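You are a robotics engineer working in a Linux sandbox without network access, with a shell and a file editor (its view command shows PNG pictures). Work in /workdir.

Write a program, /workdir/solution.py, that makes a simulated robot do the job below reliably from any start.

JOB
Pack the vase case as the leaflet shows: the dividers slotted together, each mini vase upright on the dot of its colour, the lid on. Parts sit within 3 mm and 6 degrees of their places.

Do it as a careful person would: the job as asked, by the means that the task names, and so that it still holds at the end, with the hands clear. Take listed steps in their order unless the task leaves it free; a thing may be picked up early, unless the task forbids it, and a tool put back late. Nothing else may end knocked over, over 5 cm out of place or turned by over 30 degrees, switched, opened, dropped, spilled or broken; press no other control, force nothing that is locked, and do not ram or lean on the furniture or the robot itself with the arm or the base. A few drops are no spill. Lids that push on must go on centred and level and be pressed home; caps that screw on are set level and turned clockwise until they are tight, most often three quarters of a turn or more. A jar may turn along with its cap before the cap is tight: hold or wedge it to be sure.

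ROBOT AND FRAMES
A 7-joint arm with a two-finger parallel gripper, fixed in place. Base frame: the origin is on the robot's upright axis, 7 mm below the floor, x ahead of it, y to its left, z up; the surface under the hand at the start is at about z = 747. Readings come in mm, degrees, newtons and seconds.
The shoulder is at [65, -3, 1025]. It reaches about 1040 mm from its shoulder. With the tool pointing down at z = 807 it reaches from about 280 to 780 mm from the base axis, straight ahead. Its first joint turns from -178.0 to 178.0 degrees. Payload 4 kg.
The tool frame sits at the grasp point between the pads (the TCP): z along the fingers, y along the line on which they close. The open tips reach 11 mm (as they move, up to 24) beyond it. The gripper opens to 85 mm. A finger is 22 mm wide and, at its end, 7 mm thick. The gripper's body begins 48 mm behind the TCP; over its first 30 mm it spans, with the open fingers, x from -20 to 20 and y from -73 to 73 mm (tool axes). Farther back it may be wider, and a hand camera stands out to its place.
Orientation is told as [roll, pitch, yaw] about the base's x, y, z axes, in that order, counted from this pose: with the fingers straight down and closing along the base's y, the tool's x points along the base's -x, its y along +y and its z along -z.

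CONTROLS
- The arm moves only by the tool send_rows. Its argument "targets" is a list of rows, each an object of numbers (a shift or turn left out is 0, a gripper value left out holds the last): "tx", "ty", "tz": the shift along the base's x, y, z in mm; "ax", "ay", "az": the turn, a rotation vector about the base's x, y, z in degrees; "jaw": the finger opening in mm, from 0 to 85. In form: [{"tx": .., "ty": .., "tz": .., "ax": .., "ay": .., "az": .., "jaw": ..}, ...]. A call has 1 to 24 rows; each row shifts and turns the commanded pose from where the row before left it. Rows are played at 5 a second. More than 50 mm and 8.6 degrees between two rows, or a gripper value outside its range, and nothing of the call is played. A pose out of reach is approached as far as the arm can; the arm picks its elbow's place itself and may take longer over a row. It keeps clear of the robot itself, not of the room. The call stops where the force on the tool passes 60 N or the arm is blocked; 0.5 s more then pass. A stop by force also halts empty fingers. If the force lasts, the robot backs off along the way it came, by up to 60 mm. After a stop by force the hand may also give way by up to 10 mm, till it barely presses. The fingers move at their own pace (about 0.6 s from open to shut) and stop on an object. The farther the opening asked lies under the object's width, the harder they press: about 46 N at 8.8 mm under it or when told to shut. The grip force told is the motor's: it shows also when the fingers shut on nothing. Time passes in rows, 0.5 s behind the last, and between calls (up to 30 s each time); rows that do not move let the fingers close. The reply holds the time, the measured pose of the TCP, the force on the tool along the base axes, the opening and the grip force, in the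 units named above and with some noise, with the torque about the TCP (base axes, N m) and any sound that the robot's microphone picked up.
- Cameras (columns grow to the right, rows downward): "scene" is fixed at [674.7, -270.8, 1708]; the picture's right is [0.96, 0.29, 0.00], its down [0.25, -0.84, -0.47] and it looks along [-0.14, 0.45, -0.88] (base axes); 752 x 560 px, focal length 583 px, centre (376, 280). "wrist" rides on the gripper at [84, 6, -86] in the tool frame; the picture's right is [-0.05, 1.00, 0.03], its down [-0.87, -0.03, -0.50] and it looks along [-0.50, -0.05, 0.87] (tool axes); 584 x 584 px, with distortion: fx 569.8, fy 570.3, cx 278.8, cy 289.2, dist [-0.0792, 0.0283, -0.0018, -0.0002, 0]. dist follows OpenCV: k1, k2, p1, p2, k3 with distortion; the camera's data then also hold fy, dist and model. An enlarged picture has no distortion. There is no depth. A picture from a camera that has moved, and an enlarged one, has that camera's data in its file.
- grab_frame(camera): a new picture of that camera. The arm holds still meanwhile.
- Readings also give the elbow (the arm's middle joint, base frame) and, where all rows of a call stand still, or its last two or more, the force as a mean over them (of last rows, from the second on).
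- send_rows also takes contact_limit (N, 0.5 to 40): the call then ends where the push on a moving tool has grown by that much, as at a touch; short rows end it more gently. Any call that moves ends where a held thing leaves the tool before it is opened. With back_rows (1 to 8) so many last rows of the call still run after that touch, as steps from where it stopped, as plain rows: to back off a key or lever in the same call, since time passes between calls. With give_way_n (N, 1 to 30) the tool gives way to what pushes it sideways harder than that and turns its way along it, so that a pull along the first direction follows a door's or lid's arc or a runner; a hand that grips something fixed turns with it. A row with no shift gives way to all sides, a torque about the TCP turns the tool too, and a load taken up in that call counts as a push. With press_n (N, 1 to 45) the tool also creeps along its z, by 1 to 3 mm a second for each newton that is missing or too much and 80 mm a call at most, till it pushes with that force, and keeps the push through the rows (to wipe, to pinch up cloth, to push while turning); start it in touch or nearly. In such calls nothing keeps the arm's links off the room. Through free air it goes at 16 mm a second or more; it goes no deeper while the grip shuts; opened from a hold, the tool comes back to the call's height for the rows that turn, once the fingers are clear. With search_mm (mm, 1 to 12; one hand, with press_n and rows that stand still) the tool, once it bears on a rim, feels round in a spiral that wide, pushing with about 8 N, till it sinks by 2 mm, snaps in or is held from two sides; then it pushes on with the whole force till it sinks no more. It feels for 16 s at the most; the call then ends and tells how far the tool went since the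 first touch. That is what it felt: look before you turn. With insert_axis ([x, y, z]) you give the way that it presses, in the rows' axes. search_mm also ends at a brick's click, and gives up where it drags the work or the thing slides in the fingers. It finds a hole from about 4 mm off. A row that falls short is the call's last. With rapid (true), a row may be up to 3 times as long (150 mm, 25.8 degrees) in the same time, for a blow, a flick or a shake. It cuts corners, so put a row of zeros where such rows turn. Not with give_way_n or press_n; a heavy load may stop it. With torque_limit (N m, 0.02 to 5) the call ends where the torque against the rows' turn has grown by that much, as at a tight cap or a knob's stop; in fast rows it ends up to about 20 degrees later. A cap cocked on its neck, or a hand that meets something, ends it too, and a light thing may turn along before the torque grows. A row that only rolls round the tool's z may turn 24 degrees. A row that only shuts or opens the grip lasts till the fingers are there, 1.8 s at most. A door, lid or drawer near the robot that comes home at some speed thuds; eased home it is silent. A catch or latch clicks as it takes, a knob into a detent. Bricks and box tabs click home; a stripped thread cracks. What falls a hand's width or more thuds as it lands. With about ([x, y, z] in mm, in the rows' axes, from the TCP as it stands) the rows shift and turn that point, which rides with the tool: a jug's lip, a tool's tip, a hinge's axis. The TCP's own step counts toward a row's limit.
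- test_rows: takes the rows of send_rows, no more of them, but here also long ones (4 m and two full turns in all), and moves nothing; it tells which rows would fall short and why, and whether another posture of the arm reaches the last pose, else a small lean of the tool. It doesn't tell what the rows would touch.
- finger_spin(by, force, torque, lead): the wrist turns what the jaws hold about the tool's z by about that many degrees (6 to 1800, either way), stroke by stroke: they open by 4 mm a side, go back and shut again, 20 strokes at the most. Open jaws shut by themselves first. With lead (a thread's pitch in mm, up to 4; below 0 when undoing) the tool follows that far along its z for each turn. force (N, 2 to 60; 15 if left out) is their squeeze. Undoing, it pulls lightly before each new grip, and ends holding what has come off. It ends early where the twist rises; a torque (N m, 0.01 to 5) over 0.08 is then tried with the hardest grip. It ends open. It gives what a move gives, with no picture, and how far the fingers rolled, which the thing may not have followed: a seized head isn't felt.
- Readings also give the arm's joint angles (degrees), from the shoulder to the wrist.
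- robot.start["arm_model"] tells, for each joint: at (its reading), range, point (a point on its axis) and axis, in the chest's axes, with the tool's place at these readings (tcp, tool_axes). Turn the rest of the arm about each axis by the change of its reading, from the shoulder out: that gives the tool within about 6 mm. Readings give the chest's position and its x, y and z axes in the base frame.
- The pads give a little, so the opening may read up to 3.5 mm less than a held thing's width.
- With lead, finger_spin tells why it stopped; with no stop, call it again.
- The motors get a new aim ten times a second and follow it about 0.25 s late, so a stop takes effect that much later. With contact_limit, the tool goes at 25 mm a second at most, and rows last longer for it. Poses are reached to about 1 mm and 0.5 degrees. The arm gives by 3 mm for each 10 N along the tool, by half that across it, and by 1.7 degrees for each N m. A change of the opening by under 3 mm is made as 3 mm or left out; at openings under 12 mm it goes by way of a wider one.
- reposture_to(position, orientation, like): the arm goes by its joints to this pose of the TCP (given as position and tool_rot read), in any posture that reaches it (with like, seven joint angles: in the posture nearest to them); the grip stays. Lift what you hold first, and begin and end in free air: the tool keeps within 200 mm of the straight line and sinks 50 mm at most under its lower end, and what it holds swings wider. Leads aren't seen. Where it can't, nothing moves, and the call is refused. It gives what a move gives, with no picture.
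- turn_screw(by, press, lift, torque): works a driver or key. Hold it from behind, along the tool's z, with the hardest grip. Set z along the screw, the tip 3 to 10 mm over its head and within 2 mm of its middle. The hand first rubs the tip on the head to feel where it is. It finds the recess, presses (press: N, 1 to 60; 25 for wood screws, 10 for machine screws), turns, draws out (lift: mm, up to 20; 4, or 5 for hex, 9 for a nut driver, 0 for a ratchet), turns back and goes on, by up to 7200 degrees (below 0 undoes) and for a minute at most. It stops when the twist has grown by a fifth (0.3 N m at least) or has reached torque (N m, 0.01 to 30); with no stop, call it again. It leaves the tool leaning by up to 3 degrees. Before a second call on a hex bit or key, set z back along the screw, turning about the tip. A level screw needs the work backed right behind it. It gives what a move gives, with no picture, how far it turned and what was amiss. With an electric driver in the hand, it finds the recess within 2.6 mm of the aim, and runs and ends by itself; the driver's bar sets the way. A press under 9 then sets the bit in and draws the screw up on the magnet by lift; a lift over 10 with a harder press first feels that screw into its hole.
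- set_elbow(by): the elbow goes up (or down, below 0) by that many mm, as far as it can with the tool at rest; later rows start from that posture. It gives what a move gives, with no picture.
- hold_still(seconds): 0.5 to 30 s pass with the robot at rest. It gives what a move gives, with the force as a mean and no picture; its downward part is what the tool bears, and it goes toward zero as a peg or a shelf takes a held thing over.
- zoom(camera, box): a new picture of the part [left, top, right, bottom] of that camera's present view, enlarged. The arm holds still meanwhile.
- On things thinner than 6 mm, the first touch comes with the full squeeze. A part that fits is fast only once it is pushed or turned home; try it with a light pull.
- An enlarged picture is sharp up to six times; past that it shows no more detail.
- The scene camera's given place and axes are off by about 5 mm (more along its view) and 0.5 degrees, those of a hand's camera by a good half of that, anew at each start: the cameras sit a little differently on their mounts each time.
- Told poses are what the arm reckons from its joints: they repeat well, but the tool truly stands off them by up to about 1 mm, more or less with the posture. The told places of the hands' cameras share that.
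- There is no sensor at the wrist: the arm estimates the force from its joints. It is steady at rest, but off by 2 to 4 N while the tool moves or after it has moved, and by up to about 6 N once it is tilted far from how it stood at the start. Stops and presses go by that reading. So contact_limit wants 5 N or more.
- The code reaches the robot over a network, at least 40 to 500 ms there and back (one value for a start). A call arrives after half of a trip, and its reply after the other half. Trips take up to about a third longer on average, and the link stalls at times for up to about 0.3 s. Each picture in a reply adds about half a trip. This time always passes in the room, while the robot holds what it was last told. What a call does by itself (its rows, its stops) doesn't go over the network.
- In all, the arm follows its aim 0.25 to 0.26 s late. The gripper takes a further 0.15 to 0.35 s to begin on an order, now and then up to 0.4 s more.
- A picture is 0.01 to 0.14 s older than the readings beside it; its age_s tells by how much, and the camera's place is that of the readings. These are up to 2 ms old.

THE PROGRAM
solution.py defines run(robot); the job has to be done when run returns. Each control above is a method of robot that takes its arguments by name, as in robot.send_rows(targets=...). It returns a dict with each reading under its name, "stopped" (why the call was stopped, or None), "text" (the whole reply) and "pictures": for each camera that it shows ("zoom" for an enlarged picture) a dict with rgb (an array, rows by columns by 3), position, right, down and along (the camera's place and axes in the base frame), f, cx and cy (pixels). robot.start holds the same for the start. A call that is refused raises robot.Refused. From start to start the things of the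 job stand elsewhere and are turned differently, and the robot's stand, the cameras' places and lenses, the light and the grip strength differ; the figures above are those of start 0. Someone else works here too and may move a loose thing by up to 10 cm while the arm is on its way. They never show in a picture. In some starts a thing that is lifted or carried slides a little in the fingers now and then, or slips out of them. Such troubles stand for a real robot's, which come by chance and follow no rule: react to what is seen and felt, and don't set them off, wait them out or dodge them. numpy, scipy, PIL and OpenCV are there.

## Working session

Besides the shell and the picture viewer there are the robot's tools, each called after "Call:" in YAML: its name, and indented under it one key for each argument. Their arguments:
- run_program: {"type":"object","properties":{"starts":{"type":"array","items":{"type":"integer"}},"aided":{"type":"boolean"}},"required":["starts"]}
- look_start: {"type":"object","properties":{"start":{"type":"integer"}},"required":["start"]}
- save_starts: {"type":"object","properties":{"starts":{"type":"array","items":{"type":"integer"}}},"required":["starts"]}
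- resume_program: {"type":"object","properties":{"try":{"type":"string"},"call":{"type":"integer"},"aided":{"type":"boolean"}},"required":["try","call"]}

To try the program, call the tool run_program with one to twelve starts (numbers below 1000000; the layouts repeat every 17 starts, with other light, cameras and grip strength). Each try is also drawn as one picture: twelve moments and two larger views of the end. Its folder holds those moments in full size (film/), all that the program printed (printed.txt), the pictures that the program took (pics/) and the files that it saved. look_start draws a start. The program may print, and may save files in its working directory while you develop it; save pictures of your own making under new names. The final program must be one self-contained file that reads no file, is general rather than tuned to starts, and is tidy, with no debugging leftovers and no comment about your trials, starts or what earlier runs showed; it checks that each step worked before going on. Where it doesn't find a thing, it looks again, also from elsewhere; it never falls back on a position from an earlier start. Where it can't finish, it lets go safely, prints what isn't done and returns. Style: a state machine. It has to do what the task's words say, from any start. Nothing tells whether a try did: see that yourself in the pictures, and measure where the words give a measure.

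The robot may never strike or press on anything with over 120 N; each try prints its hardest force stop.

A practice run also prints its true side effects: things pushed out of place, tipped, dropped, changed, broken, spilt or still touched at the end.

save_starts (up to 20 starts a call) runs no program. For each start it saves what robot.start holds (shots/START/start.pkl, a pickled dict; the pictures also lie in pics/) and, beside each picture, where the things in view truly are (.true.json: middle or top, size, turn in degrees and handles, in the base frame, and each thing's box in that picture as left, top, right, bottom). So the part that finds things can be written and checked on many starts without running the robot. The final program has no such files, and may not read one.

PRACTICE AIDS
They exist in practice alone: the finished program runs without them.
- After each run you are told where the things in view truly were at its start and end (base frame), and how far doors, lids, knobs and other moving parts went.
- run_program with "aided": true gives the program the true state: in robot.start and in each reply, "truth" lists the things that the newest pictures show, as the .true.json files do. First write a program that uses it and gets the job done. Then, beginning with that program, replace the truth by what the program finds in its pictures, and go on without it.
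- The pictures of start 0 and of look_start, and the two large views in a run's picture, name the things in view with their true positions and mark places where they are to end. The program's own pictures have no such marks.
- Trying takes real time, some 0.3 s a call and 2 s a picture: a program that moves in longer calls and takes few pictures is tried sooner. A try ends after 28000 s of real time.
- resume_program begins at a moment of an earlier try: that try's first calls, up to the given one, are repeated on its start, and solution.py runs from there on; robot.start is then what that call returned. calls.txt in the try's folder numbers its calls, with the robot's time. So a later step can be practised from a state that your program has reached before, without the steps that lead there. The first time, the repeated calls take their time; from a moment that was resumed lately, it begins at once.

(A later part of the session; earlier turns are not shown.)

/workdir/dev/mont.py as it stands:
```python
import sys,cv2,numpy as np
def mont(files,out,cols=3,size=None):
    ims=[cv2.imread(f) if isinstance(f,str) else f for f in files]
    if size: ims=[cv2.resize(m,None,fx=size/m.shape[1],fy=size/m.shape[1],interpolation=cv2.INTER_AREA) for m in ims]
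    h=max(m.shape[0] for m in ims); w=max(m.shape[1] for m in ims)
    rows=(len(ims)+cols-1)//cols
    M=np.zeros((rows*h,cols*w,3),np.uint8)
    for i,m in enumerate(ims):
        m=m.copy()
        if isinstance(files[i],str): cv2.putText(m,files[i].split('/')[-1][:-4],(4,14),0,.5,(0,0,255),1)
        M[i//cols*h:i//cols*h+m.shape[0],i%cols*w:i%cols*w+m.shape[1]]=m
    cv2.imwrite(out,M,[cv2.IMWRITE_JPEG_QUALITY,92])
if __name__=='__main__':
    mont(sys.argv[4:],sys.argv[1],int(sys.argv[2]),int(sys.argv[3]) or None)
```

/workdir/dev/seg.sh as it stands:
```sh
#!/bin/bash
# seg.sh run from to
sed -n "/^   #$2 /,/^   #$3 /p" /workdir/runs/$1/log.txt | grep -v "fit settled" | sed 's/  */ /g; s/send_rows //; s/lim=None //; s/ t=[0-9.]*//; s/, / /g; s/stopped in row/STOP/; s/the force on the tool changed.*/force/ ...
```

View /workdir/runs/022_start13/film.png

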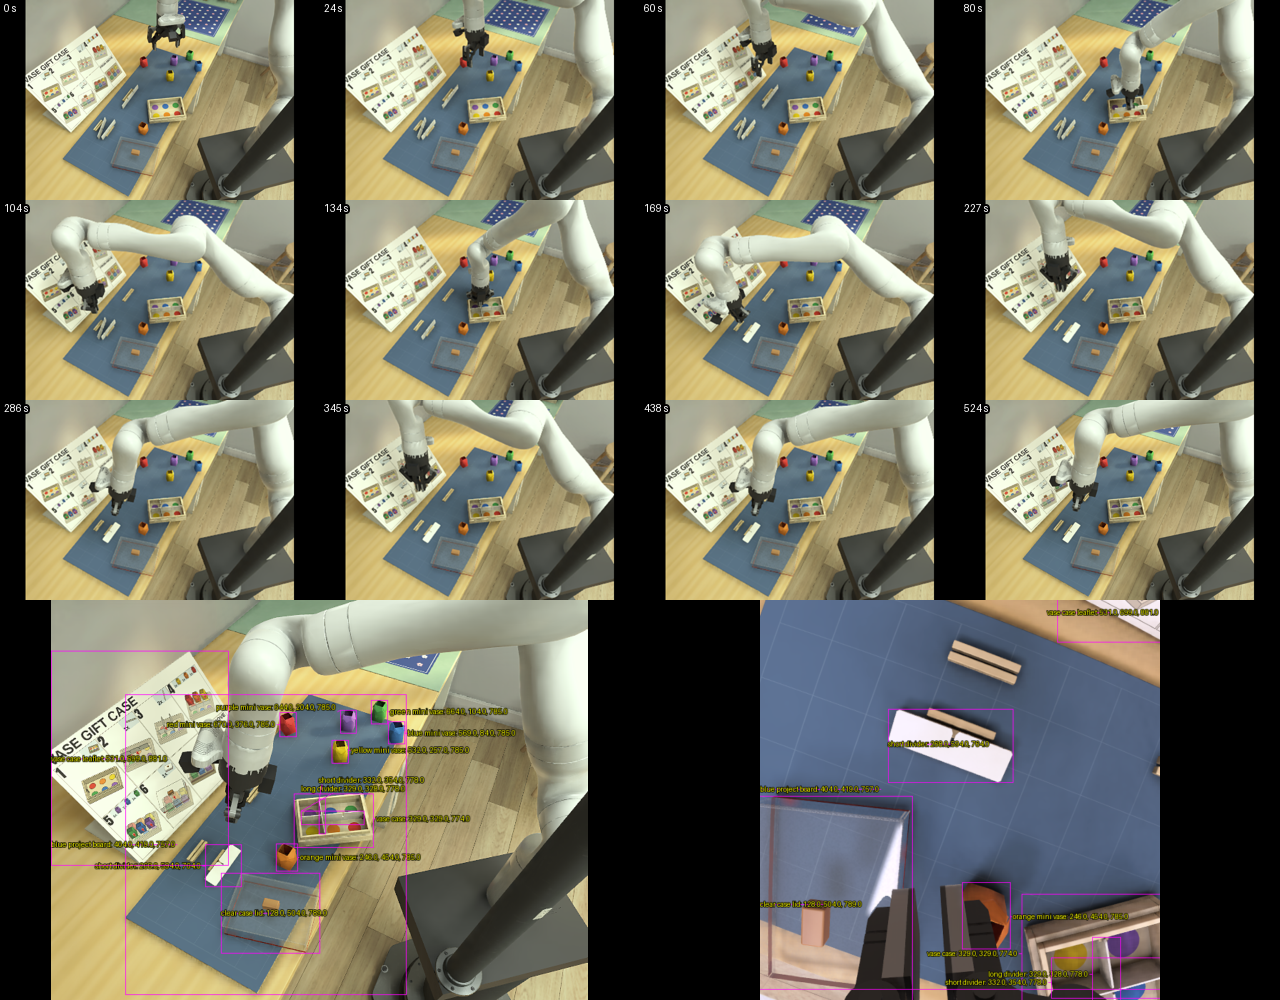

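```bash
cd /workdir; dev/seg.sh 022_start8 176 275 170 | grep -v "pic [0-9]*$" | cut -c1-150 | head -150
```

```text
 #176 n=1 p=[713.3 271.1 803.6] r=[-0.1 -0.1 -154.2] F=[1.4 0.9 0.9] w=41.6 1.6N 
 #177 n=1 p=[713.3 271.1 803.6] r=[-0.1 -0.1 -154.2] F=[1.4 1.1 1.1] w=41.6 1.8N 
 #178 n=1 p=[713.3 271.1 803.6] r=[-0.1 -0.1 -154.2] F=[1.1 1.2 1.3] w=41.6 2.6N 
 #179 n=1 p=[713.3 271.1 803.6] r=[-0.1 -0.1 -154.2] F=[1.4 1.1 1.2] w=41.6 2.0N 
 #180 n=1 p=[713.3 271.1 803.6] r=[-0.1 -0.1 -154.2] F=[1.2 1.0 1.3] w=41.6 1.7N 
 #181 n=4 p=[712.9 271.1 823.5] r=[-0.1 -0.1 -154.2] F=[1.4 2.1 0.2] w=41.6 2.4N 
 plan [ 0. 0. 53.55] pitch 0 w 41.7 bank 0.0 True [486.13 275.39 755.26]
CARRY orange vase cpu 28
 #182 n=16 p=[486.3 274.9 871.0] r=[-0.1 -0.1 -108.5] F=[2.4 0.7 1.4] w=41.6 2.2N 
 load orange est [-0.13 -0.03 -0.75] [-0.35 -1.12 -0.06] sup 0.93 true [-0.22 -0.48 0.44] 0 /1.2 
 locate case sup 0.96 shown 0.68 d [ 0.1 -0.3 0.1] [-0. 0. 0.]
 = orange vase [486.43 274.38 818. ] ERR [ 0.46 -0.06 1.19] yaw -0.4 lean 1.2/0
 = case [464.66 264.85 749.52] ERR [ 0.65 -1.15 -0.52] yaw 0.4 lean 0.0/0
SEAT orange vase cpu 29
 #184 n=3 p=[486.3 275.0 866.1] r=[-0.3 1.1 -108.6] F=[1.5 0.6 0.9] w=41.6 1.7N 
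 #185 n=24 lim=6.0 p=[486.4 275.3 829.8] r=[-0.3 1.0 -108.5] F=[1.4 0.9 0.0] w=41.6 2.0N 
 #186 n=16 lim=6.0 p=[486.7 275.0 809.0] r=[-0.3 1.0 -108.5] F=[1.0 1.3 1.8] w=41.6 2.1N STOP 16: force
 load orange est [ 1.81 -0.1 -2.77] [-0.37 -0.86 -0. ] sup 0.96 true [ 0.02 -0.95 -0.18] 0 /0.2 
 locate case sup 0.87 shown 0.44 d [ 0. -0.1 0.3] [0. 0. 0.]
 #188 n=2 p=[485.7 273.8 811.6] r=[-0.3 1.1 -108.5] F=[-0.1 1.7 0.5] w=41.6 2.1N 
 #189 n=4 lim=6.0 p=[485.5 273.8 808.7] r=[-0.3 1.0 -108.5] F=[0.2 1.6 1.3] w=41.6 2.3N STOP 4: force
 load orange est [ 2.9 -0.12 -3.84] [-0.4 -0.21 -0.09] sup 0.89 true [-0.6 -0.58 -0.6 ] 0 /0.9 
 locate case sup 0.87 shown 0.44 d [ 0.1 0.1 -0.1] [-0. -0. -0.]
 #191 n=2 p=[485.4 272.5 811.0] r=[-0.5 0.0 -108.5] F=[1.3 0.5 -0.9] w=41.6 2.0N 
 #192 n=5 lim=6.0 p=[486.0 272.8 808.5] r=[-0.5 0.1 -108.5] F=[0.2 0.9 1.4] w=41.6 1.7N STOP 5: force
 load orange est [ 3.42 -0.05 -4.27] [-0.58 0.98 0.03] sup 0.92 true [-0.04 -0.01 -0.8 ] 0 /1.1 
 locate case sup 0.88 shown 0.44 d [-0. -0.1 0. ] [0. 0. 0.]
 seated [1.18 0.52 3.72] [ 0.69 -0.83 0.03]
RELEASE orange vase cpu 30
 #194 n=1 p=[486.1 272.8 808.5] r=[-0.5 0.1 -108.5] F=[0.5 0.8 0.9] w=41.6 1.8N 
 #195 n=1 p=[486.1 272.8 808.5] r=[-0.5 0.1 -108.5] F=[0.4 0.9 1.0] w=48.0 0.0N 
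 #196 n=7 p=[485.4 272.5 858.4] r=[-0.5 0.1 -108.5] F=[2.6 0.5 0.8] w=48.0 0.1N 
CHECK orange vase cpu 30
 #197 n=10 p=[487.7 269.6 1002.5] r=[6.0 -1.9 -150.1] F=[1.1 -0.4 0.7] w=48.0 0.1N 
 locate case sup 0.96 shown 0.92 d [-0.1 0.3 -0.2] [ 0. -0. -0.]
 fit sits_right yellow sup 0.89 shown 1.00 n 169 d [-0.09 0.02 0. ] [ 0.01 0.16 -0.02]
 sits yellow True 0.89 [-1.9 0.7 -0. ] [0. 0. 0.6]
 fit sits_right orange sup 0.97 shown 0.99 n 142 d [-0.09 -0.02 -0.34] [-0.01 0. -0.01]
 sits orange False 0.97 [-1.9 -2.7 -0. ] [-0. 0. -0.2]
 #199 n=13 p=[467.8 287.6 1001.8] r=[6.0 -2.0 -80.3] F=[1.3 1.0 0.3] w=48.0 0.1N 
 locate case sup 0.88 shown 0.91 d [ 0.1 -0. 0.2] [-0. 0. -0.]
 fit sits_right orange sup 0.86 shown 0.90 n 127 d [ 0.15 -0.21 -0.54] [-0.01 -0.2 0.12]
 sits orange False 0.87 [-1.8 -2.7 -0. ] [-0. -0. -0.3]
 #201 n=22 p=[476.7 244.9 1001.9] r=[6.0 -1.8 140.0] F=[1.7 1.5 -0.5] w=48.0 0.1N 
 locate case sup 0.99 shown 0.93 d [ 0.4 0. -0.1] [ 0. -0. 0.]
 fit sits_right orange sup 0.94 shown 0.81 n 114 d [-0.08 0.33 -0.96] [ 0. 0.03 -0.11]
 sits orange False 0.95 [-1.8 -2.9 -0. ] [-0. 0. 0.1]
 TROUBLE #202 check: the orange vase does not sit right
 = orange vase [485.7 272.51 755.41] ERR [-0.31 -0.51 -0.39] yaw 0.5 lean 0.0/0
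 = case [464.29 265.11 749.61] ERR [ 0.29 -0.9 -0.43] yaw 0.4 lean 0.0/0
RECOVER orange vase cpu 31
 #203 n=1 p=[476.6 244.8 1002.0] r=[6.0 -1.8 140.0] F=[1.7 1.5 -0.4] w=48.0 0.0N 
 #204 n=1 p=[476.6 244.8 1001.9] r=[6.0 -1.8 140.0] F=[1.5 1.5 -0.2] w=48.0 0.0N 
 #205 n=4 p=[479.2 245.9 1032.2] r=[6.0 -1.8 140.0] F=[1.2 0.5 -0.7] w=48.0 0.1N 
CHOOSE orange vase cpu 31
FIND orange vase cpu 31
 #206 n=7 p=[490.2 249.5 939.0] r=[6.3 -8.6 119.3] F=[2.4 0.3 -0.4] w=48.0 0.0N 
 #208 n=16 p=[533.2 291.6 933.1] r=[6.7 -18.6 -150.7] F=[1.6 0.5 -1.1] w=48.0 0.1N 
 #210 n=16 p=[481.3 293.9 939.4] r=[6.3 -8.8 -60.8] F=[1.4 0.2 0.5] w=48.0 0.0N 
 #212 n=16 p=[446.8 236.0 932.2] r=[4.7 16.4 -150.6] F=[0.8 -0.7 1.6] w=48.0 0.0N 
 fit discover_in_space orange sup 0.94 shown 0.84 n 481 d [ 0.11 -0.05 -0.01] [-0.08 -0.13 -0.08]
 study orange vase True 0.94
 #214 reposture_to n=0 p=[445.8 236.8 932.1] r=[4.7 16.4 -150.6] F=[0.9 -0.1 1.0] w=48.0 0.2N 
 = orange vase [485.74 272.5 755.43] ERR [-0.26 -0.5 -0.37] yaw 0.4 lean 0.0/0
GRASP orange vase cpu 36
 #215 n=11 p=[485.4 272.4 858.6] r=[0.0 0.0 161.2] F=[0.3 0.8 1.4] w=59.2 0.0N 
 #217 n=1 p=[485.9 272.7 854.0] r=[0.0 0.0 161.2] F=[0.6 0.5 1.2] w=59.2 0.1N 
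 #218 n=16 lim=6.0 p=[485.5 272.5 808.8] r=[0.0 -0.1 161.2] F=[1.6 0.4 1.5] w=59.2 0.1N 
 #219 n=1 p=[485.5 272.6 808.8] r=[0.0 0.0 161.2] F=[1.6 0.4 1.4] w=49.3 0.1N 
 #220 n=1 p=[485.5 272.6 808.8] r=[0.0 0.0 161.2] F=[1.5 0.3 1.4] w=44.2 0.0N 
 #221 n=1 p=[485.5 272.6 808.8] r=[0.0 0.0 161.2] F=[1.6 0.2 1.5] w=49.3 0.0N 
 #222 n=1 p=[485.5 272.6 808.8] r=[0.0 0.0 161.2] F=[1.6 0.2 1.3] w=44.2 0.1N 
 #223 n=1 p=[485.5 272.6 808.8] r=[0.0 0.0 161.2] F=[1.6 0.2 1.4] w=48.0 0.2N 
 #224 n=1 p=[485.5 272.6 808.8] r=[0.0 0.0 161.2] F=[1.6 0.3 1.4] w=43.2 0.1N 
 #225 n=1 p=[485.5 272.6 808.8] r=[0.0 0.0 161.2] F=[1.4 0.4 1.4] w=48.0 0.1N 
 #226 n=1 p=[485.5 272.6 808.8] r=[0.0 0.0 161.2] F=[1.6 0.3 1.3] w=43.2 0.1N 
 #227 n=1 p=[485.5 272.6 808.8] r=[0.0 0.0 161.2] F=[1.6 0.3 1.3] w=48.0 0.0N 
 #228 n=1 p=[485.5 272.6 808.8] r=[0.0 0.0 161.2] F=[1.4 0.3 1.3] w=43.2 0.1N 
 #229 n=1 p=[485.5 272.6 808.8] r=[0.0 0.0 161.2] F=[1.5 0.2 1.5] w=47.4 0.1N 
 #230 n=1 p=[485.5 272.6 808.8] r=[0.0 0.0 161.2] F=[1.6 0.1 1.4] w=41.9 0.1N 
 #231 n=1 p=[485.5 272.6 808.8] r=[0.0 0.0 161.2] F=[1.6 0.2 1.5] w=47.4 0.1N 
 #232 n=1 p=[485.5 272.6 808.8] r=[0.0 0.0 161.2] F=[1.5 0.4 1.4] w=41.9 0.0N 
 #233 n=1 p=[485.5 272.6 808.8] r=[0.0 0.0 161.2] F=[1.5 0.3 1.3] w=47.4 0.0N 
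 #234 n=1 p=[485.5 272.6 808.8] r=[0.0 0.0 161.2] F=[1.6 0.2 1.4] w=41.9 0.1N 
 #235 n=1 p=[485.5 272.6 808.8] r=[0.0 0.0 161.2] F=[1.5 0.3 1.3] w=46.4 0.1N 
 #236 n=1 p=[485.5 272.5 808.8] r=[0.0 0.0 161.2] F=[1.7 0.2 1.5] w=41.9 0.5N 
 #237 n=1 p=[485.5 272.6 808.8] r=[0.0 0.0 161.2] F=[1.7 0.3 1.4] w=46.4 0.1N 
 #238 n=1 p=[485.5 272.6 808.8] r=[0.0 0.0 161.2] F=[1.7 0.4 1.3] w=41.9 1.0N 
 #239 n=1 p=[485.5 272.6 808.8] r=[0.0 0.0 161.2] F=[1.6 0.5 1.4] w=46.4 0.0N 
 #240 n=1 p=[485.5 272.6 808.8] r=[0.0 0.0 161.2] F=[1.6 0.2 1.5] w=41.9 1.1N 
 #241 n=1 p=[485.5 272.6 808.8] r=[0.0 0.0 161.2] F=[1.4 0.4 1.4] w=45.4 0.1N 
 #242 n=1 p=[485.5 272.5 808.8] r=[0.0 0.0 161.2] F=[1.6 0.3 1.5] w=41.6 2.4N 
 #243 n=1 p=[485.5 272.6 808.8] r=[0.0 0.0 161.2] F=[1.6 0.3 1.6] w=41.6 2.5N 
 #244 n=1 p=[485.5 272.6 808.8] r=[0.0 0.0 161.2] F=[1.6 0.1 1.7] w=41.6 2.6N 
 #245 n=1 p=[485.5 272.6 808.8] r=[0.0 0.0 161.2] F=[1.6 0.2 1.7] w=41.6 1.9N 
 #246 n=4 p=[485.7 273.1 829.1] r=[0.0 0.0 161.2] F=[1.2 0.7 0.1] w=41.6 2.7N 
 plan [ 0. 0. 53.55] pitch 0 w 41.7 bank 0.0 True [486.02 275.9 755.44]
CARRY orange vase cpu 37
 #247 n=18 p=[485.5 276.5 871.0] r=[0.2 0.1 -108.6] F=[0.5 0.8 -0.2] w=41.6 2.5N 
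 load orange est [ 0.82 -0.08 -1.67] [-0.25 -1.27 -0.22] sup 0.90 true [ 0.67 0.22 -0.16] 0 /1.3 
 locate case sup 0.93 shown 0.69 d [-0.3 0.2 0.2] [ 0. 0. -0.]
 = orange vase [485.81 276.65 819.31] ERR [-0.24 0.24 1.5 ] yaw 0.6 lean 1.3/0
 = case [464.28 264.8 749.77] ERR [ 0.27 -1.2 -0.27] yaw 0.4 lean 0.0/0
SEAT orange vase cpu 38
 #249 n=3 p=[485.3 274.8 866.0] r=[0.0 1.2 -108.6] F=[1.5 0.9 0.2] w=41.6 2.2N 
 #250 n=24 lim=6.0 p=[486.0 274.2 829.5] r=[-0.1 1.1 -108.6] F=[1.3 0.7 1.0] w=41.6 2.3N 
 #251 n=16 lim=6.0 p=[485.4 275.0 808.6] r=[0.1 1.3 -108.6] F=[1.1 1.4 6.1] w=41.6 3.3N 
 load orange est [ 3.15 -0.22 -3.74] [-0.04 -0.55 -0.16] sup 0.92 true [ 0.43 0.2 -0.65] 0 /0.8 
 locate case sup 0.86 shown 0.44 d [-0. -0.2 -0. ] [0. 0. 0.]
 #253 n=3 p=[485.0 273.0 809.6] r=[-0.2 0.4 -108.6] F=[1.7 1.8 0.7] w=41.6 2.5N 
 #254 n=5 lim=6.0 p=[485.4 272.8 808.5] r=[-0.2 0.4 -108.6] F=[1.2 0.9 0.8] w=41.6 3.0N STOP 5: force
 load orange est [ 4.19 -0.28 -4.58] [-0.04 0.96 0.04] sup 0.88 true [ 0.7 -0.64 -0.99] 0 /1.4 
 locate case sup 0.88 shown 0.44 d [-0.1 -0.1 -0.1] [-0. 0. 0.]
 #256 n=2 p=[485.2 271.9 809.8] r=[-0.1 -1.0 -108.6] F=[1.5 0.3 0.2] w=41.6 2.7N 
 #257 n=5 lim=6.0 p=[485.2 271.9 808.3] r=[-0.1 -0.9 -108.6] F=[2.0 1.2 0.7] w=41.6 2.2N STOP 5: force
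 #258 n=24 p=[485.8 270.5 807.5] r=[-0.1 -0.8 -108.3] F=[1.4 -0.1 4.2] w=41.6 3.1N 
 #259 n=24 p=[485.7 272.4 807.6] r=[-0.1 -0.9 -108.6] F=[1.8 1.0 1.1] w=41.6 2.4N 
 #260 n=3 lim=6.0 p=[485.6 272.3 807.4] r=[-0.1 -0.9 -108.6] F=[1.8 0.9 1.2] w=41.6 2.4N STOP 3: force
 load orange est [ 1.06 -0.06 -3.01] [-0.13 -0.01 -0.06] sup 0.90 true [ 1.06 0.02 -2.03] 0 /0.9 
 locate case sup 0.88 shown 0.43 d [0.1 0.3 0.1] [0. 0. 0.]
 TROUBLE #261 seat: the orange vase does not line up with its place
 seated [-2.57 1.53 1.15] [0.58 0.7 0.05]
RECOVER orange vase cpu 39
 #262 n=1 p=[485.7 272.4 807.4] r=[-0.1 -0.9 -108.6] F=[2.0 1.0 0.6] w=41.6 2.0N 
 #263 n=4 p=[485.7 272.2 837.5] r=[0.0 -0.9 -108.6] F=[2.0 1.5 0.6] w=41.9 3.9N 
CARRY orange vase cpu 39
 #264 n=6 p=[485.3 274.9 868.0] r=[0.1 -0.1 -108.6] F=[1.7 1.7 0.8] w=41.6 2.2N 
 load orange est [ 0.41 -0.02 -2.58] [-0.2 -0.43 0.39] sup 0.91 true [ 0.9 -0.62 -2.19] 1 /0.6 
 locate case sup 0.92 shown 0.67 d [ 0.1 -0. -0.2] [-0. -0. -0.]
 = orange vase [485.49 275.09 817.2 ] ERR [ 0.41 -0.66 0.4 ] yaw 0.0 lean 0.6/1
 = case [464.29 264.91 749.66] ERR [ 0.28 -1.09 -0.38] yaw 0.4 lean 0.0/0
SEAT orange vase cpu 40
 #266 n=2 p=[485.4 275.0 864.7] r=[-0.2 0.6 -108.1] F=[1.6 0.1 1.2] w=41.6 2.7N 
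 #267 n=24 lim=6.0 p=[485.8 274.7 828.4] r=[-0.2 0.6 -108.1] F=[0.2 0.8 0.4] w=41.6 2.2N 
 #268 n=16 lim=6.0 p=[485.7 275.9 816.0] r=[-0.4 0.5 -108.1] F=[1.8 1.8 2.0] w=41.6 2.6N STOP 12: force
 #269 n=24 p=[484.8 275.1 815.9] r=[-0.3 0.4 -107.8] F=[1.0 2.4 3.3] w=41.6 3.2N 
 #270 n=24 p=[485.2 275.2 815.8] r=[-0.4 0.5 -108.1] F=[1.9 0.8 3.6] w=41.6 2.9N 
 #271 n=7 lim=6.0 p=[485.0 275.1 815.8] r=[-0.5 0.5 -108.1] F=[1.6 1.1 3.0] w=41.6 3.0N STOP 4: force
 TROUBLE #271 seat: the orange vase does not go down
 seated [0.63 0.99 9.35] [ 0.18 -0.26 0.07]
RECOVER orange vase cpu 40
 #272 n=1 p=[485.2 275.2 816.0] r=[-0.4 0.5 -108.1] F=[1.5 0.9 2.1] w=41.6 2.5N 
 #273 n=4 p=[485.2 275.2 845.6] r=[-0.2 0.6 -108.1] F=[1.0 1.9 0.1] w=41.6 2.5N 
CARRY orange vase cpu 40
 #274 n=6 p=[484.6 275.1 868.8] r=[-0.3 0.6 -108.1] F=[2.7 2.4 0.7] w=41.6 2.2N 
```

View /workdir/runs/022_start8/film.png

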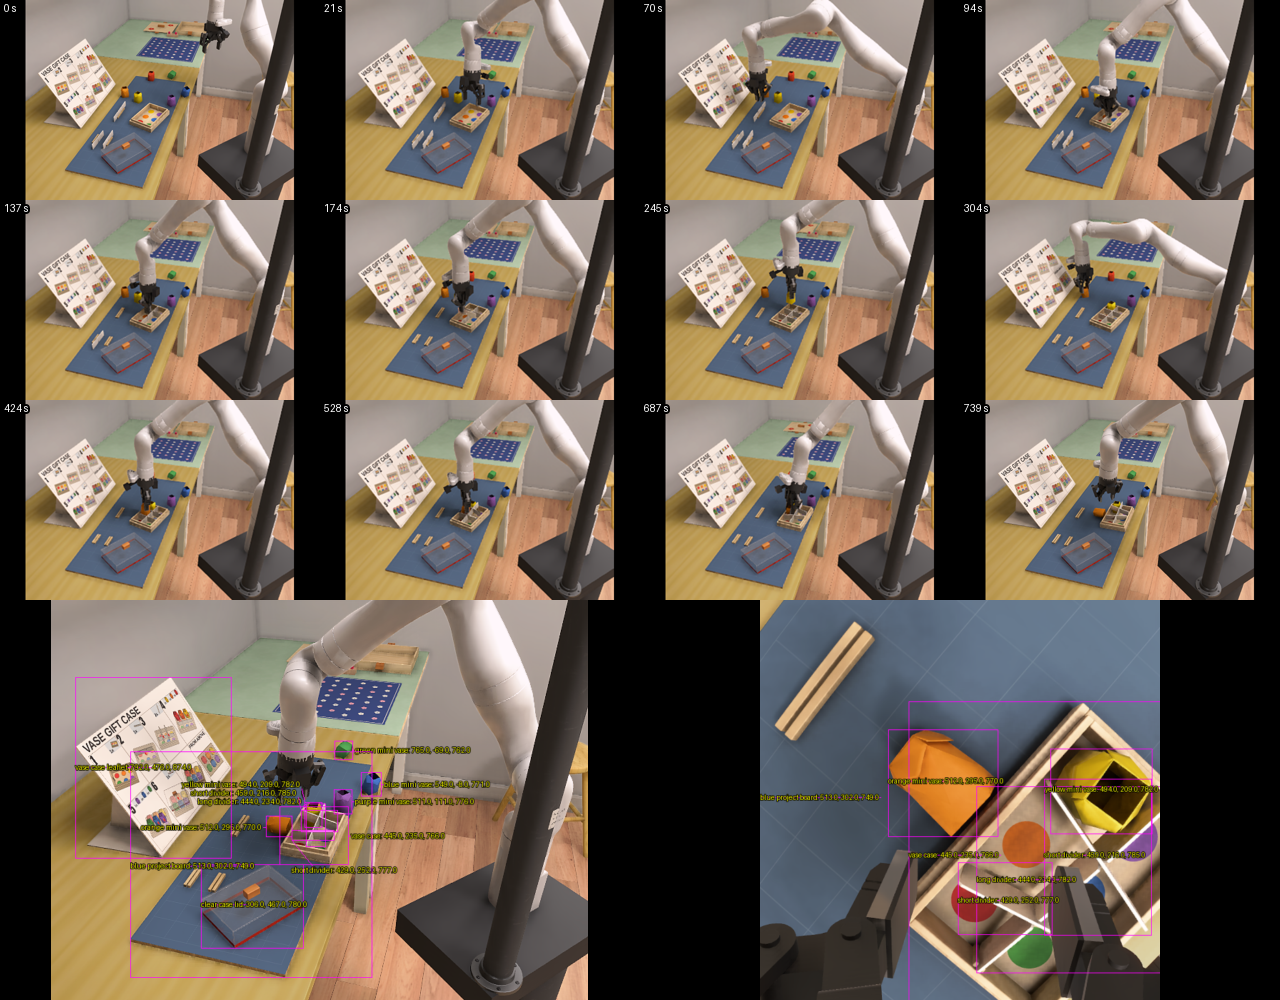

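```bash
cd /workdir; dev/seg.sh 022_start131 47 58 170 | grep -v "pic [0-9]*$" | cut -c1-140; echo; dev/seg.sh 022_start131 129 135 170 | grep -v "pic [0-9]*$" | cut -c1-140; echo; dev/seg.sh 022_start133 196 216 170 | grep -v "pic [0-9]*$" | cut -c1-140; cat dev/raw.py; cat dev/rp.py
```

```text
 locate case sup 0.96 shown 0.99 d [-0.5 -0.3 -0.3] [ 0. -0. -0.]
 fit sits_right light sup 0.99 shown 1.00 n 138 d [ 0.02 -0.01 -0.15] [ 0. -0.08 0. ]
 sits long True 0.99 [-0. -0.3 -0. ] [ 0. -0. 0.]
 = long divider [488.45 388.16 752.58] ERR [0.45 0.16 0.02] yaw 0.3 lean 0.0/0
 = case [488.66 387.98 746.6 ] ERR [-0.35 0.98 -0.02] yaw 0.3 lean 0.0/0
CHOOSE long divider cpu 16
FIND first short divider cpu 16
 #48 n=8 p=[496.6 557.8 929.0] r=[3.2 1.5 -115.8] F=[1.5 -0.5 -0.7] w=8.2 0.0N 
 locate first sup 0.96 shown 1.00 d [0.1 0.8 0. ] [ 0.1 0. -0.1]
 #50 reposture_to n=0 p=[496.8 557.7 929.2] r=[3.2 1.5 -115.8] F=[1.1 -0.4 -0.8] w=8.2 0.0N 
 = first short divider [494.13 563.05 746.83] ERR [0.14 0.06 0.27] yaw -0.4 lean 0.0/0
GRASP first short divider cpu 17
 #51 n=19 p=[509.7 542.7 836.0] r=[0.0 -0.2 125.5] F=[1.1 0.1 1.2] w=12.9 0.1N 
 locate first sup 0.94 shown 1.00 d [-1.6 0. 0. ] [-0. 0. 0.]
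 #53 n=1 p=[509.4 541.4 829.8] r=[0.2 -0.2 125.6] F=[0.9 0.3 0.1] w=12.9 0.1N 
 #54 n=15 lim=6.0 p=[510.2 541.8 793.5] r=[0.1 -0.1 125.6] F=[1.0 -0.6 0.3] w=12.9 0.0N STOP 15: force
 TROUBLE #54 grasp: the fingers met something on their way to the first short divider
 plan [-25. 0. 38.2] pitch 0 w 2.0 bank 0.0 True [504.89 406.85 752.58]
RECOVER first short divider cpu 17
 #55 n=1 p=[510.4 541.7 794.0] r=[0.1 -0.2 125.6] F=[0.9 -0.8 0.0] w=12.9 0.0N 
 #56 n=1 p=[510.4 541.7 793.9] r=[0.1 -0.2 125.6] F=[0.9 -0.9 0.1] w=12.9 0.2N 
 #57 n=4 p=[509.9 541.5 824.5] r=[0.1 -0.1 125.6] F=[0.6 -0.7 -0.2] w=12.9 0.1N 
CHOOSE first short divider cpu 17
FIND first short divider cpu 17
 #58 n=8 p=[497.0 528.2 951.1] r=[3.3 -8.1 100.6] F=[0.1 -0.4 0.6] w=12.9 0.1N 

 #129 n=4 p=[509.5 535.7 770.1] r=[0.1 0.2 139.1] F=[-0.6 -3.1 4.9] w=36.0 0.3N 
 #130 n=1 p=[509.2 535.7 772.5] r=[-0.5 0.1 139.2] F=[-0.8 -4.0 8.2] w=24.5 6.0N 
 #131 n=1 p=[509.2 535.7 772.5] r=[-0.5 0.1 139.2] F=[-0.6 -4.1 8.0] w=24.5 6.0N 
 #132 n=1 p=[509.2 535.7 772.5] r=[-0.5 0.1 139.2] F=[-0.7 -4.1 7.9] w=24.5 5.9N 
 #133 n=1 p=[509.2 535.7 772.5] r=[-0.5 0.1 139.2] F=[-0.7 -4.2 7.8] w=24.5 5.3N 
 #134 n=4 p=[509.0 535.8 783.2] r=[-0.2 0.1 139.2] F=[0.6 -0.7 0.5] w=23.1 0.1N STOP 4: the held thing left the tool; the commanded pose is 
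 TROUBLE #134 grasp: the arm did not arrive: STOP 4: the held thing left the tool; the commanded pose
 plan [ 38. -23.8 14.44] pitch 90 w 28.9 bank 0.0 False [211.72 531.25 792.36]
RECOVER second short divider cpu 68
 #135 n=1 p=[508.9 535.7 783.2] r=[-0.1 0.1 139.1] F=[0.7 -0.8 0.3] w=23.1 0.1N 

 #196 n=1 p=[551.4 83.2 808.4] r=[-0.1 -0.2 174.6] F=[-0.3 0.8 -1.1] w=40.9 9.8N 
 #197 n=4 p=[551.0 83.4 828.8] r=[-0.1 -0.1 174.6] F=[1.4 1.7 -2.3] w=40.9 10.3N 
 plan [ 0. 0. 54.43] pitch 0 w 43.4 bank 0.0 True [439.74 226.53 759.66]
CARRY blue vase cpu 38
 #198 n=14 p=[439.5 226.1 876.0] r=[-0.1 -0.1 173.1] F=[0.7 0.9 -3.2] w=40.9 10.5N 
 load blue est [ 0.94 -0. -1.17] [-0.18 -1.25 0.05] sup 0.89 true [-0.09 0.31 -0.65] 0 /1.4 
 locate case sup 0.97 shown 0.51 d [ 0.5 0.1 -0. ] [ 0. 0. -0.1]
 = blue vase [439.39 226.27 822.29] ERR [1.06 0.18 0.51] yaw -0.0 lean 1.4/0
 = case [460.01 241.79 753.57] ERR [ 0.01 -0.21 0.17] yaw 0.0 lean 0.0/0
SEAT blue vase cpu 39
 #200 n=3 p=[438.6 226.7 870.6] r=[-0.2 1.2 173.2] F=[0.2 1.8 -2.3] w=40.9 10.0N 
 #201 n=24 lim=6.0 p=[438.8 226.2 834.6] r=[-0.2 1.2 173.1] F=[0.6 0.4 -1.1] w=40.9 10.1N 
 #202 n=16 lim=6.0 p=[439.8 226.8 814.2] r=[-0.3 1.4 173.1] F=[0.3 0.6 3.3] w=41.2 10.4N 
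 load blue est [-0.71 0.03 0.07] [-0.2 -3.08 0.34] sup 0.94 true [-0.28 -0.09 -0.26] 0 /1.7 
 locate case sup 0.95 shown 0.09 d [ 0.4 -0.1 0.1] [-0. 0. -0.2]
 discover case sup 0.95 shown 0.10 d [-0.1 0. 0.1] [ 0. -0.1 0. ]
 discover case sup 0.58 shown 0.16 d [-4.2 0. -0. ] [0.1 0. 0. ]
 TROUBLE #203 seat: the case is no longer where it was
 seated [-0.57 1.53 -0.19] [ 1.34 1.13 -0.31]
RECOVER blue vase cpu 40
 #204 n=1 p=[439.9 226.9 814.1] r=[-0.2 1.4 173.1] F=[0.4 0.8 3.7] w=41.2 11.5N 
 #205 n=4 p=[438.5 226.4 841.4] r=[-0.2 1.3 173.1] F=[-0.1 1.0 -5.2] w=40.9 10.7N 
CARRY blue vase cpu 40
 #206 n=13 p=[514.7 268.7 1047.2] r=[1.6 -0.4 -148.5] F=[-2.0 0.6 -3.1] w=40.9 10.7N 
 load blue est [ 0.31 0.04 -0.65] [-0.2 -2.35 0.05] sup 0.94 true [-0.07 -0.09 -0.39] 2 /3.3 
 locate case sup 0.89 shown 0.81 d [-0.6 -0.3 -0.1] [-0.1 0. 0.1]
 #208 n=6 p=[488.4 253.6 1008.3] r=[1.5 1.4 -148.5] F=[1.6 1.7 -2.7] w=40.9 9.9N 
 load blue est [ 0.99 0.02 -1.45] [-0.08 -2.39 -0.16] sup 0.94 true [-0.46 0.3 -0.36] 2 /1.8 
 locate case sup 0.88 shown 0.83 d [ 0.3 0.4 -0. ] [ 0. -0. -0.]
 #210 n=10 p=[437.6 226.7 873.8] r=[-0.1 2.4 173.1] F=[-0.5 0.9 -3.2] w=40.9 9.9N 
 load blue est [ 0.54 0.01 -1.22] [-0.22 -2.69 -0.07] sup 0.87 true [-0.43 -0.18 -0.67] 1 /0.3 
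 locate case sup 0.94 shown 0.53 d [ 0.2 -0.1 0.1] [ 0. -0. -0.1]
 = blue vase [438.76 226.71 820.36] ERR [ 0.92 -0.3 0.59] yaw 0.1 lean 0.3/1
 = case [459.88 241.86 753.55] ERR [-0.13 -0.14 0.14] yaw 0.0 lean 0.0/0
SEAT blue vase cpu 41
 #212 n=2 p=[438.1 226.9 870.1] r=[-0.1 2.4 173.1] F=[-0.2 0.9 -3.2] w=40.9 10.2N 
 #213 n=24 lim=6.0 p=[438.5 226.7 834.2] r=[-0.1 2.4 173.1] F=[0.1 0.4 -3.9] w=40.9 10.0N 
 #214 n=16 lim=6.0 p=[439.1 227.1 814.1] r=[-0.1 2.4 173.1] F=[-1.5 -1.3 -3.8] w=40.9 10.1N STOP 16: force
 load blue est [ 0.02 0.04 -0.77] [-0.26 -3.55 0.23] sup 0.95 true [-0.07 -0.04 -0.38] 0 /1.2 
 locate case sup 0.95 shown 0.10 d [ 0.5 -0.1 0.1] [-0. 0. -0.3]
 discover case sup 0.99 shown 0.19 d [ 0. -0. 0.2] [-0. -0. -0.1]
 discover case sup 0.62 shown 0.17 d [-5.1 0. -0. ] [ 0. 0.1 -0. ]
 discover case sup 0.22 shown 0.19 d [-6.4 2. -0.2] [-0.1 -0. 3.4]
 discover case sup 0.47 shown 0.12 d [ 1.7 3.5 -0.6] [0.1 0. 4.2]
 TROUBLE #215 seat: the case is no longer where it was
 seated [-0.01 0.81 0.57] [ 0.79 0.87 -0.21]
RECOVER blue vase cpu 42
 #216 n=1 p=[438.0 226.9 814.1] r=[-0.1 2.4 173.1] F=[-1.0 -1.1 -4.4] w=40.9 10.4N 
"""raw.py size cols run:n,n run:n"""
from rp import *
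import sys
ims=[]
for a in sys.argv[3:]:
    r,ns=a.split(':'); R=Run(r)
    for n in ns.split(','):
        n=min(p for p in R.pics if p>=int(n)); im=cv2.imread(R.files[n]); cv2.putText(im,f"{r.split('start')[-1]}:{n}",(4,24),0,.8,(0,255,255),2); ims.append(im)
mont(ims,'/workdir/v/a.jpg',int(sys.argv[2]),int(sys.argv[1]))
from tv import *
import re,os
class Run:
    def __init__(s,d):
        s.d=d=sorted(glob.glob(f'/workdir/runs/{d}'))[-1]; s.start,s.calls=pickle.load(open(d+'/calls.pkl','rb'))
        fs=[f for f in sorted(glob.glob(d+'/pics/*.png'),key=lambda f:int(os.path.basename(f).split('_')[0])) if '/000_' not in f]
        s.pics=[i+1 for i,c in enumerate(s.calls) if c[0] in('grab_frame','zoom')]; s.files=dict(zip(s.pics,fs))
        s.log=open(d+'/log.txt').read(); m=re.findall(r'CAL \[(.*?)\] \[(.*?)\] \[(.*?)\].*?float64\((.*?)\)',s.log)
        s.C=displacement(np.array((m[-1][0]+' '+m[-1][1]).split(),float)) if m else np.eye(4); s.k=float(m[-1][3]) if m else 1.; s.level=float(m[-1][2].split()[2]) if m else 756.
        p=dict(s.start['pictures']['wrist'],rgb=np.zeros((584,584,3),np.uint8)); s.mount=inverse(s.tool(s.start))@View(p).told
        s.fits=pickle.load(open(d+'/fits.pkl','rb')) if os.path.exists(d+'/fits.pkl') else []
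    def tool(s,r):
        P=shift(r['position']); P[:3,:3]=Rotation.from_euler('xyz',r['tool_rot'],degrees=True).as_matrix()@DOWN[:3,:3]; return P
    def pic(s,n):
        (c,p),=s.calls[n-1][2]['pictures'].items(); return c,dict(p,rgb=cv2.imread(s.files[n])[...,::-1].copy())
    def view(s,n):
        c,p=s.pic(n); v=View(p,s.C if c=='wrist' else np.eye(4)); r=s.calls[n-1][2]; v.truth=r.get('truth'); r=next((c[2] for c in s.calls[:n][::-1] if 'gripper_width' in c[2]),s.start); v.tool=v.told@inverse(s.mount) if c=='wrist' else s.tool(r)
        v.hand=[(h,v.tool) for h in hand_solids(r['gripper_width'])[:6]]; return v
    def shape(s,name):
        k=s.k
        return case_shape(k) if name=='case' else lid_shape(k) if name=='lid' else vase_shape(k,name.split()[0]) if 'vase' in name else Divider(name,k,None,'short' in name).shape
    def show(s,sel,out='/workdir/v/a.jpg',cols=4,size=380):
        ims=[]
        for f in s.fits:
            if sel(f):
                v=s.view(f['n']); sh=s.shape(f['name']); m=Match([v],sh,f['pose'],1,[]); im=crop(v,Sighting(f['pose'],0,0,0,m),size=size)
                cv2.putText(im,f"#{f['n']} {f['who']} {f['sup']:.2f}",(4,14),0,.5,(0,255,255),1); ims.append(im)
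        if out: mont(ims,out,cols)
        return ims
def tname(t):
    n=t['name']; return 'case' if n=='vase case' else 'lid' if 'lid' in n else n.replace(' mini','') if ('mini' in n or 'divider' in n) else None
def truth_things(R,v,cache={}):
    out=[]
    for t in v.truth:
        n=tname(t)
        if n and t['tilt']<5:
            if (R.d,n) not in cache: cache[R.d,n]=R.shape(n)
            sh=cache[R.d,n]; out.append((n,sh,shift(t['centre'])@turn(Z*t['yaw'])@shift(-sh.middle)))
    return out
def mkpart(R,name):
    k=R.k; return Case(k) if name=='case' else Lid(k,None) if name=='lid' else Vase(name.split()[0],k,None) if 'vase' in name else Divider(name,k,None,'short' in name)
def runs(pat): return [Run(os.path.basename(d)) for p in pat.split() for d in sorted(glob.glob(f'/workdir/runs/{p}*'))]
```

```bash
cd /workdir/dev; python raw.py 380 4 022_start131:49,52,59,61,116,120,124,127; cat tv.py; cd ..; dev/seg.sh 022_start131 58 130 170 | grep -v "pic [0-9]*$" | grep -v "discover second\|^ #.* n=[0-9][0-9] p" | cut -c1-130 | head -70
```

```text
"""offline helpers"""
import sys,pickle,glob,time
sys.path.insert(0,'/workdir/dev')
from mont import mont
exec(''.join(open(f).read() for f in sorted(glob.glob('/workdir/src/*.py'))))
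np.set_printoptions(suppress=True,precision=2,linewidth=200)
def draw(view,sights,img=None,k=1):
    if img is None: img=cv2.resize((view.rgb[...,::-1]*255).astype(np.uint8),None,fx=k,fy=k,interpolation=cv2.INTER_CUBIC)
    for s in sights:
        if s is None or not len(s.match.points): continue
        uv=(view.project(apply(s.pose,s.match.points))[0]+.5)*k-.5
        for u,h in zip(uv,s.match.hits(s.pose)): cv2.circle(img,(int(round(u[0])),int(round(u[1]))),1 if k>1 else 0,(0,255,0) if h else (255,0,255),-1)
    return img
def crop(view,s,k=3,size=300,shape=None):
    img=draw(view,[s],k=k)
    if not len(s.match.points): return cv2.resize(img,(size,size))
    uv=view.project(apply(s.pose,s.match.points))[0]*k; c=(uv.min(0)+uv.max(0))/2; h=int(np.ptp(uv,axis=0).max()*1.25+20)
    return cv2.resize(cv2.getRectSubPix(img,(h,h),(float(c[0]),float(c[1]))),(size,size),interpolation=cv2.INTER_AREA)
def tpose(t): return shift([*t['centre'][:2],t['foot_top_z'][0]])@turn(Z*t['yaw'])
def load6(s):
    d=pickle.load(open(f'/workdir/runs/006_start{s}/log.pkl','rb')); V=[]
    for t,p in [('start',d['start']['pictures']['wrist'])]+d['log']:
        if 'dist' in p:
            v=View(p); v.hand=[(h,v.told@inverse(d['M'])) for h in hand_solids(85)[:6]]; V.append((t,v))
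    d['scale']=d['truth']['blue project board'][0]['size'][0]/805
    return d,V
S6=(1,2,7,8,10,12,13,14,16,22)
 #58 n=8 p=[497.0 528.2 951.1] r=[3.3 -8.1 100.6] F=[0.1 -0.4 0.6] w=12.9 0.1N 
 fit discover_in_space white sup 0.96 shown 1.00 n 528 d [ 1.8 -0.47 -0.84] [-0.06 -0.07 0.01]
 study first short divider True 1.00
 #66 reposture_to n=0 p=[469.7 520.7 947.5] r=[2.6 16.6 -129.5] F=[1.1 -0.2 1.5] w=12.9 0.0N 
 = first short divider [494.31 563.51 746.88] ERR [0.31 0.51 0.32] yaw -0.4 lean 0.0/0
GRASP first short divider cpu 29
 #69 n=1 p=[509.2 543.5 829.6] r=[0.1 0.0 125.6] F=[0.3 -0.9 1.1] w=12.9 0.0N 
 #70 n=15 lim=6.0 p=[509.0 542.9 784.9] r=[0.1 0.0 125.6] F=[0.0 -0.9 -0.2] w=12.9 0.2N 
 #71 n=1 p=[508.9 542.8 784.7] r=[0.1 0.0 125.6] F=[0.3 -0.7 0.1] w=2.0 53.1N 
 #72 n=4 p=[509.4 543.3 804.5] r=[0.0 0.0 125.6] F=[-0.8 0.3 -0.6] w=2.0 52.9N 
 plan [25. -0. 38.2] pitch 0 w 2.0 bank 0.0 True [504.89 406.85 752.58]
CARRY first short divider cpu 30
 load first est [ 0. 0.2 -0. ] [-0. 0. 0.02] sup 1.00 true [-0.95 0.15 -0.26] 0 /0.1 
 locate case sup 0.97 shown 0.52 d [0.4 0.3 0.1] [-0.1 -0. 0. ]
 gauge -0.8 blue
 #75 n=8 p=[524.7 390.0 826.0] r=[-0.1 -0.2 139.3] F=[0.4 -0.2 1.0] w=2.0 53.5N 
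 load first est [-0.8 0.26 -0. ] [-0. 0. 0.02] sup 1.00 true [-0.79 0.93 0.03] 0 /0.1 
 locate case sup 0.99 shown 0.45 d [-0.1 0.1 -0.1] [-0. 0. -0.]
 = first short divider [505.44 406.54 787.6 ] ERR [0.43 0.51 0.04] yaw 0.2 lean 0.1/0
 = case [488.74 387.45 746.68] ERR [-0.25 0.44 0.06] yaw 0.3 lean 0.0/0
SEAT first short divider cpu 30
 #77 n=3 p=[524.7 390.0 822.2] r=[-0.1 -0.1 139.3] F=[0.2 -0.9 1.6] w=2.0 53.3N 
 #78 n=22 lim=6.0 p=[524.6 390.6 790.4] r=[-0.1 0.0 139.3] F=[0.7 -0.2 3.5] w=2.0 53.4N 
 load first est [-0.8 0.27 -0. ] [-0. 0. 0.02] sup 0.58 true [-1.04 0.41 -0.4 ] 0 /0.2 
 locate case sup 1.00 shown 0.31 d [ 0.1 -0.1 0.1] [ 0. -0. 0.1]
 #80 n=12 lim=8.0 p=[524.4 390.4 790.4] r=[0.0 -0.1 139.2] F=[-0.4 -1.1 2.8] w=2.0 53.3N STOP 8: force
 seated [-0.65 0.5 -0.51] [ 0. 0.07 -0.2 ]
RELEASE first short divider cpu 31
 #81 n=1 p=[524.7 390.6 790.4] r=[-0.1 -0.1 139.2] F=[0.1 -0.9 2.3] w=2.0 53.4N 
 #82 n=1 p=[524.7 390.6 790.4] r=[-0.1 -0.1 139.2] F=[0.5 -0.3 1.6] w=8.2 0.1N 
 #83 n=7 p=[524.7 389.9 840.6] r=[-0.1 -0.1 139.2] F=[0.8 0.7 0.0] w=8.2 0.0N 
CHECK first short divider cpu 31
 locate case sup 0.96 shown 0.98 d [-0.5 0.2 -0.2] [ 0.1 -0. -0.1]
 fit sits_right light sup 1.00 shown 1.00 n 138 d [ 0.02 -0.05 -1.1 ] [ 0. -0.13 0. ]
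 sits long True 1.00 [-0. -0.2 -0. ] [ 0. -0. 0.]
 fit sits_right light sup 1.00 shown 1.00 n 98 d [-0. 0.09 0.33] [ 0. 0.01 -0. ]
 sits first True 1.00 [-0. 0.9 0. ] [0. 0. 0.1]
 = first short divider [505.92 407.21 752.59] ERR [-0.08 0.22 0.03] yaw 0.4 lean 0.0/0
 = case [489.11 387.66 746.62] ERR [0.11 0.66 0. ] yaw 0.3 lean 0.0/0
CHOOSE first short divider cpu 31
FIND second short divider cpu 31
 #86 n=8 p=[471.9 542.8 929.2] r=[3.3 1.8 -131.3] F=[1.0 -0.6 0.4] w=8.2 0.1N 
 locate second sup 0.27 shown 1.00 d [-1. 7.1 0. ] [-0. -0. 1.2]
 #88 n=7 p=[446.3 506.7 1046.3] r=[2.5 16.8 -128.7] F=[0.0 -0.2 1.1] w=8.2 0.1N 
 locate second sup 0.47 shown 1.00 d [-7. 1.9 0. ] [-0. -0. -1.3]
 #90 n=8 p=[320.1 539.1 1146.1] r=[2.6 17.0 -117.1] F=[2.0 -0.5 0.3] w=8.2 0.0N 
 locate second sup 0.49 shown 1.00 d [-4. 2.2 0. ] [-0. -0. -1.3]
 locate second sup 0.47 shown 0.75 d [-4.4 2. 0. ] [-0. -0. -1.3]
 locate second sup 0.00 shown 0.00 d [ 0. -0. 0.] [-0. -0. 0.]
 #97 n=3 p=[413.5 550.3 1044.5] r=[3.4 -3.1 1.5] F=[1.0 -1.3 0.1] w=8.2 0.1N 
 locate second sup 0.47 shown 1.00 d [-3.6 2.2 0. ] [-0. -0. -1.3]
 locate second sup 0.49 shown 1.00 d [-4.4 2.3 0. ] [-0. -0. -1.3]
 locate second sup 0.50 shown 0.05 d [ 1. -7.6 0. ] [-0. 0. 11.5]
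 locate second sup 0.00 shown 0.00 d [ 0. -0. 0.] [-0. -0. 0.]
 locate second sup 0.47 shown 1.00 d [1.2 2.1 0. ] [-0. -0. -1.3]
 locate second sup 0.49 shown 1.00 d [-4.3 2.1 0. ] [-0. -0. -1.3]
 locate second sup 0.45 shown 0.55 d [1.5 2. 0. ] [-0. -0. -1.2]
 locate second sup 0.00 shown 0.00 d [ 0. -0. 0.] [-0. -0. 0.]
 TROUBLE #112 find: the second short divider is not to be seen
 = second short divider [471.16 548.64 746.85] ERR [ -8.84 -12.37 13.29] yaw 1.3 lean 0.0/90
RECOVER second short divider cpu 43
 #113 n=1 p=[672.7 179.8 1132.1] r=[2.4 26.8 136.7] F=[0.7 -1.6 0.3] w=8.2 0.1N 
 #114 n=1 p=[672.7 179.7 1132.1] r=[2.4 26.8 136.7] F=[0.8 -1.6 0.3] w=8.2 0.0N 
 #115 n=4 p=[663.0 189.6 1158.9] r=[2.3 26.8 136.7] F=[-0.3 -1.5 0.2] w=8.2 0.0N 
CHOOSE second short divider cpu 43
FIND second short divider cpu 43
 fit discover_in_space white sup 0.31 shown 1.00 n 501 d [0.33 1.9 1.26] [ 0.22 0.14 -1.29]
 study second short divider True 0.92
 #124 reposture_to n=0 p=[446.5 508.1 947.6] r=[2.8 16.6 -128.3] F=[1.0 -0.6 0.7] w=8.2 0.1N 
 = second short divider [470.72 550.09 747.88] ERR [ 0.19 -0.01 -0.12] yaw 0.0 lean 90.0/90
```

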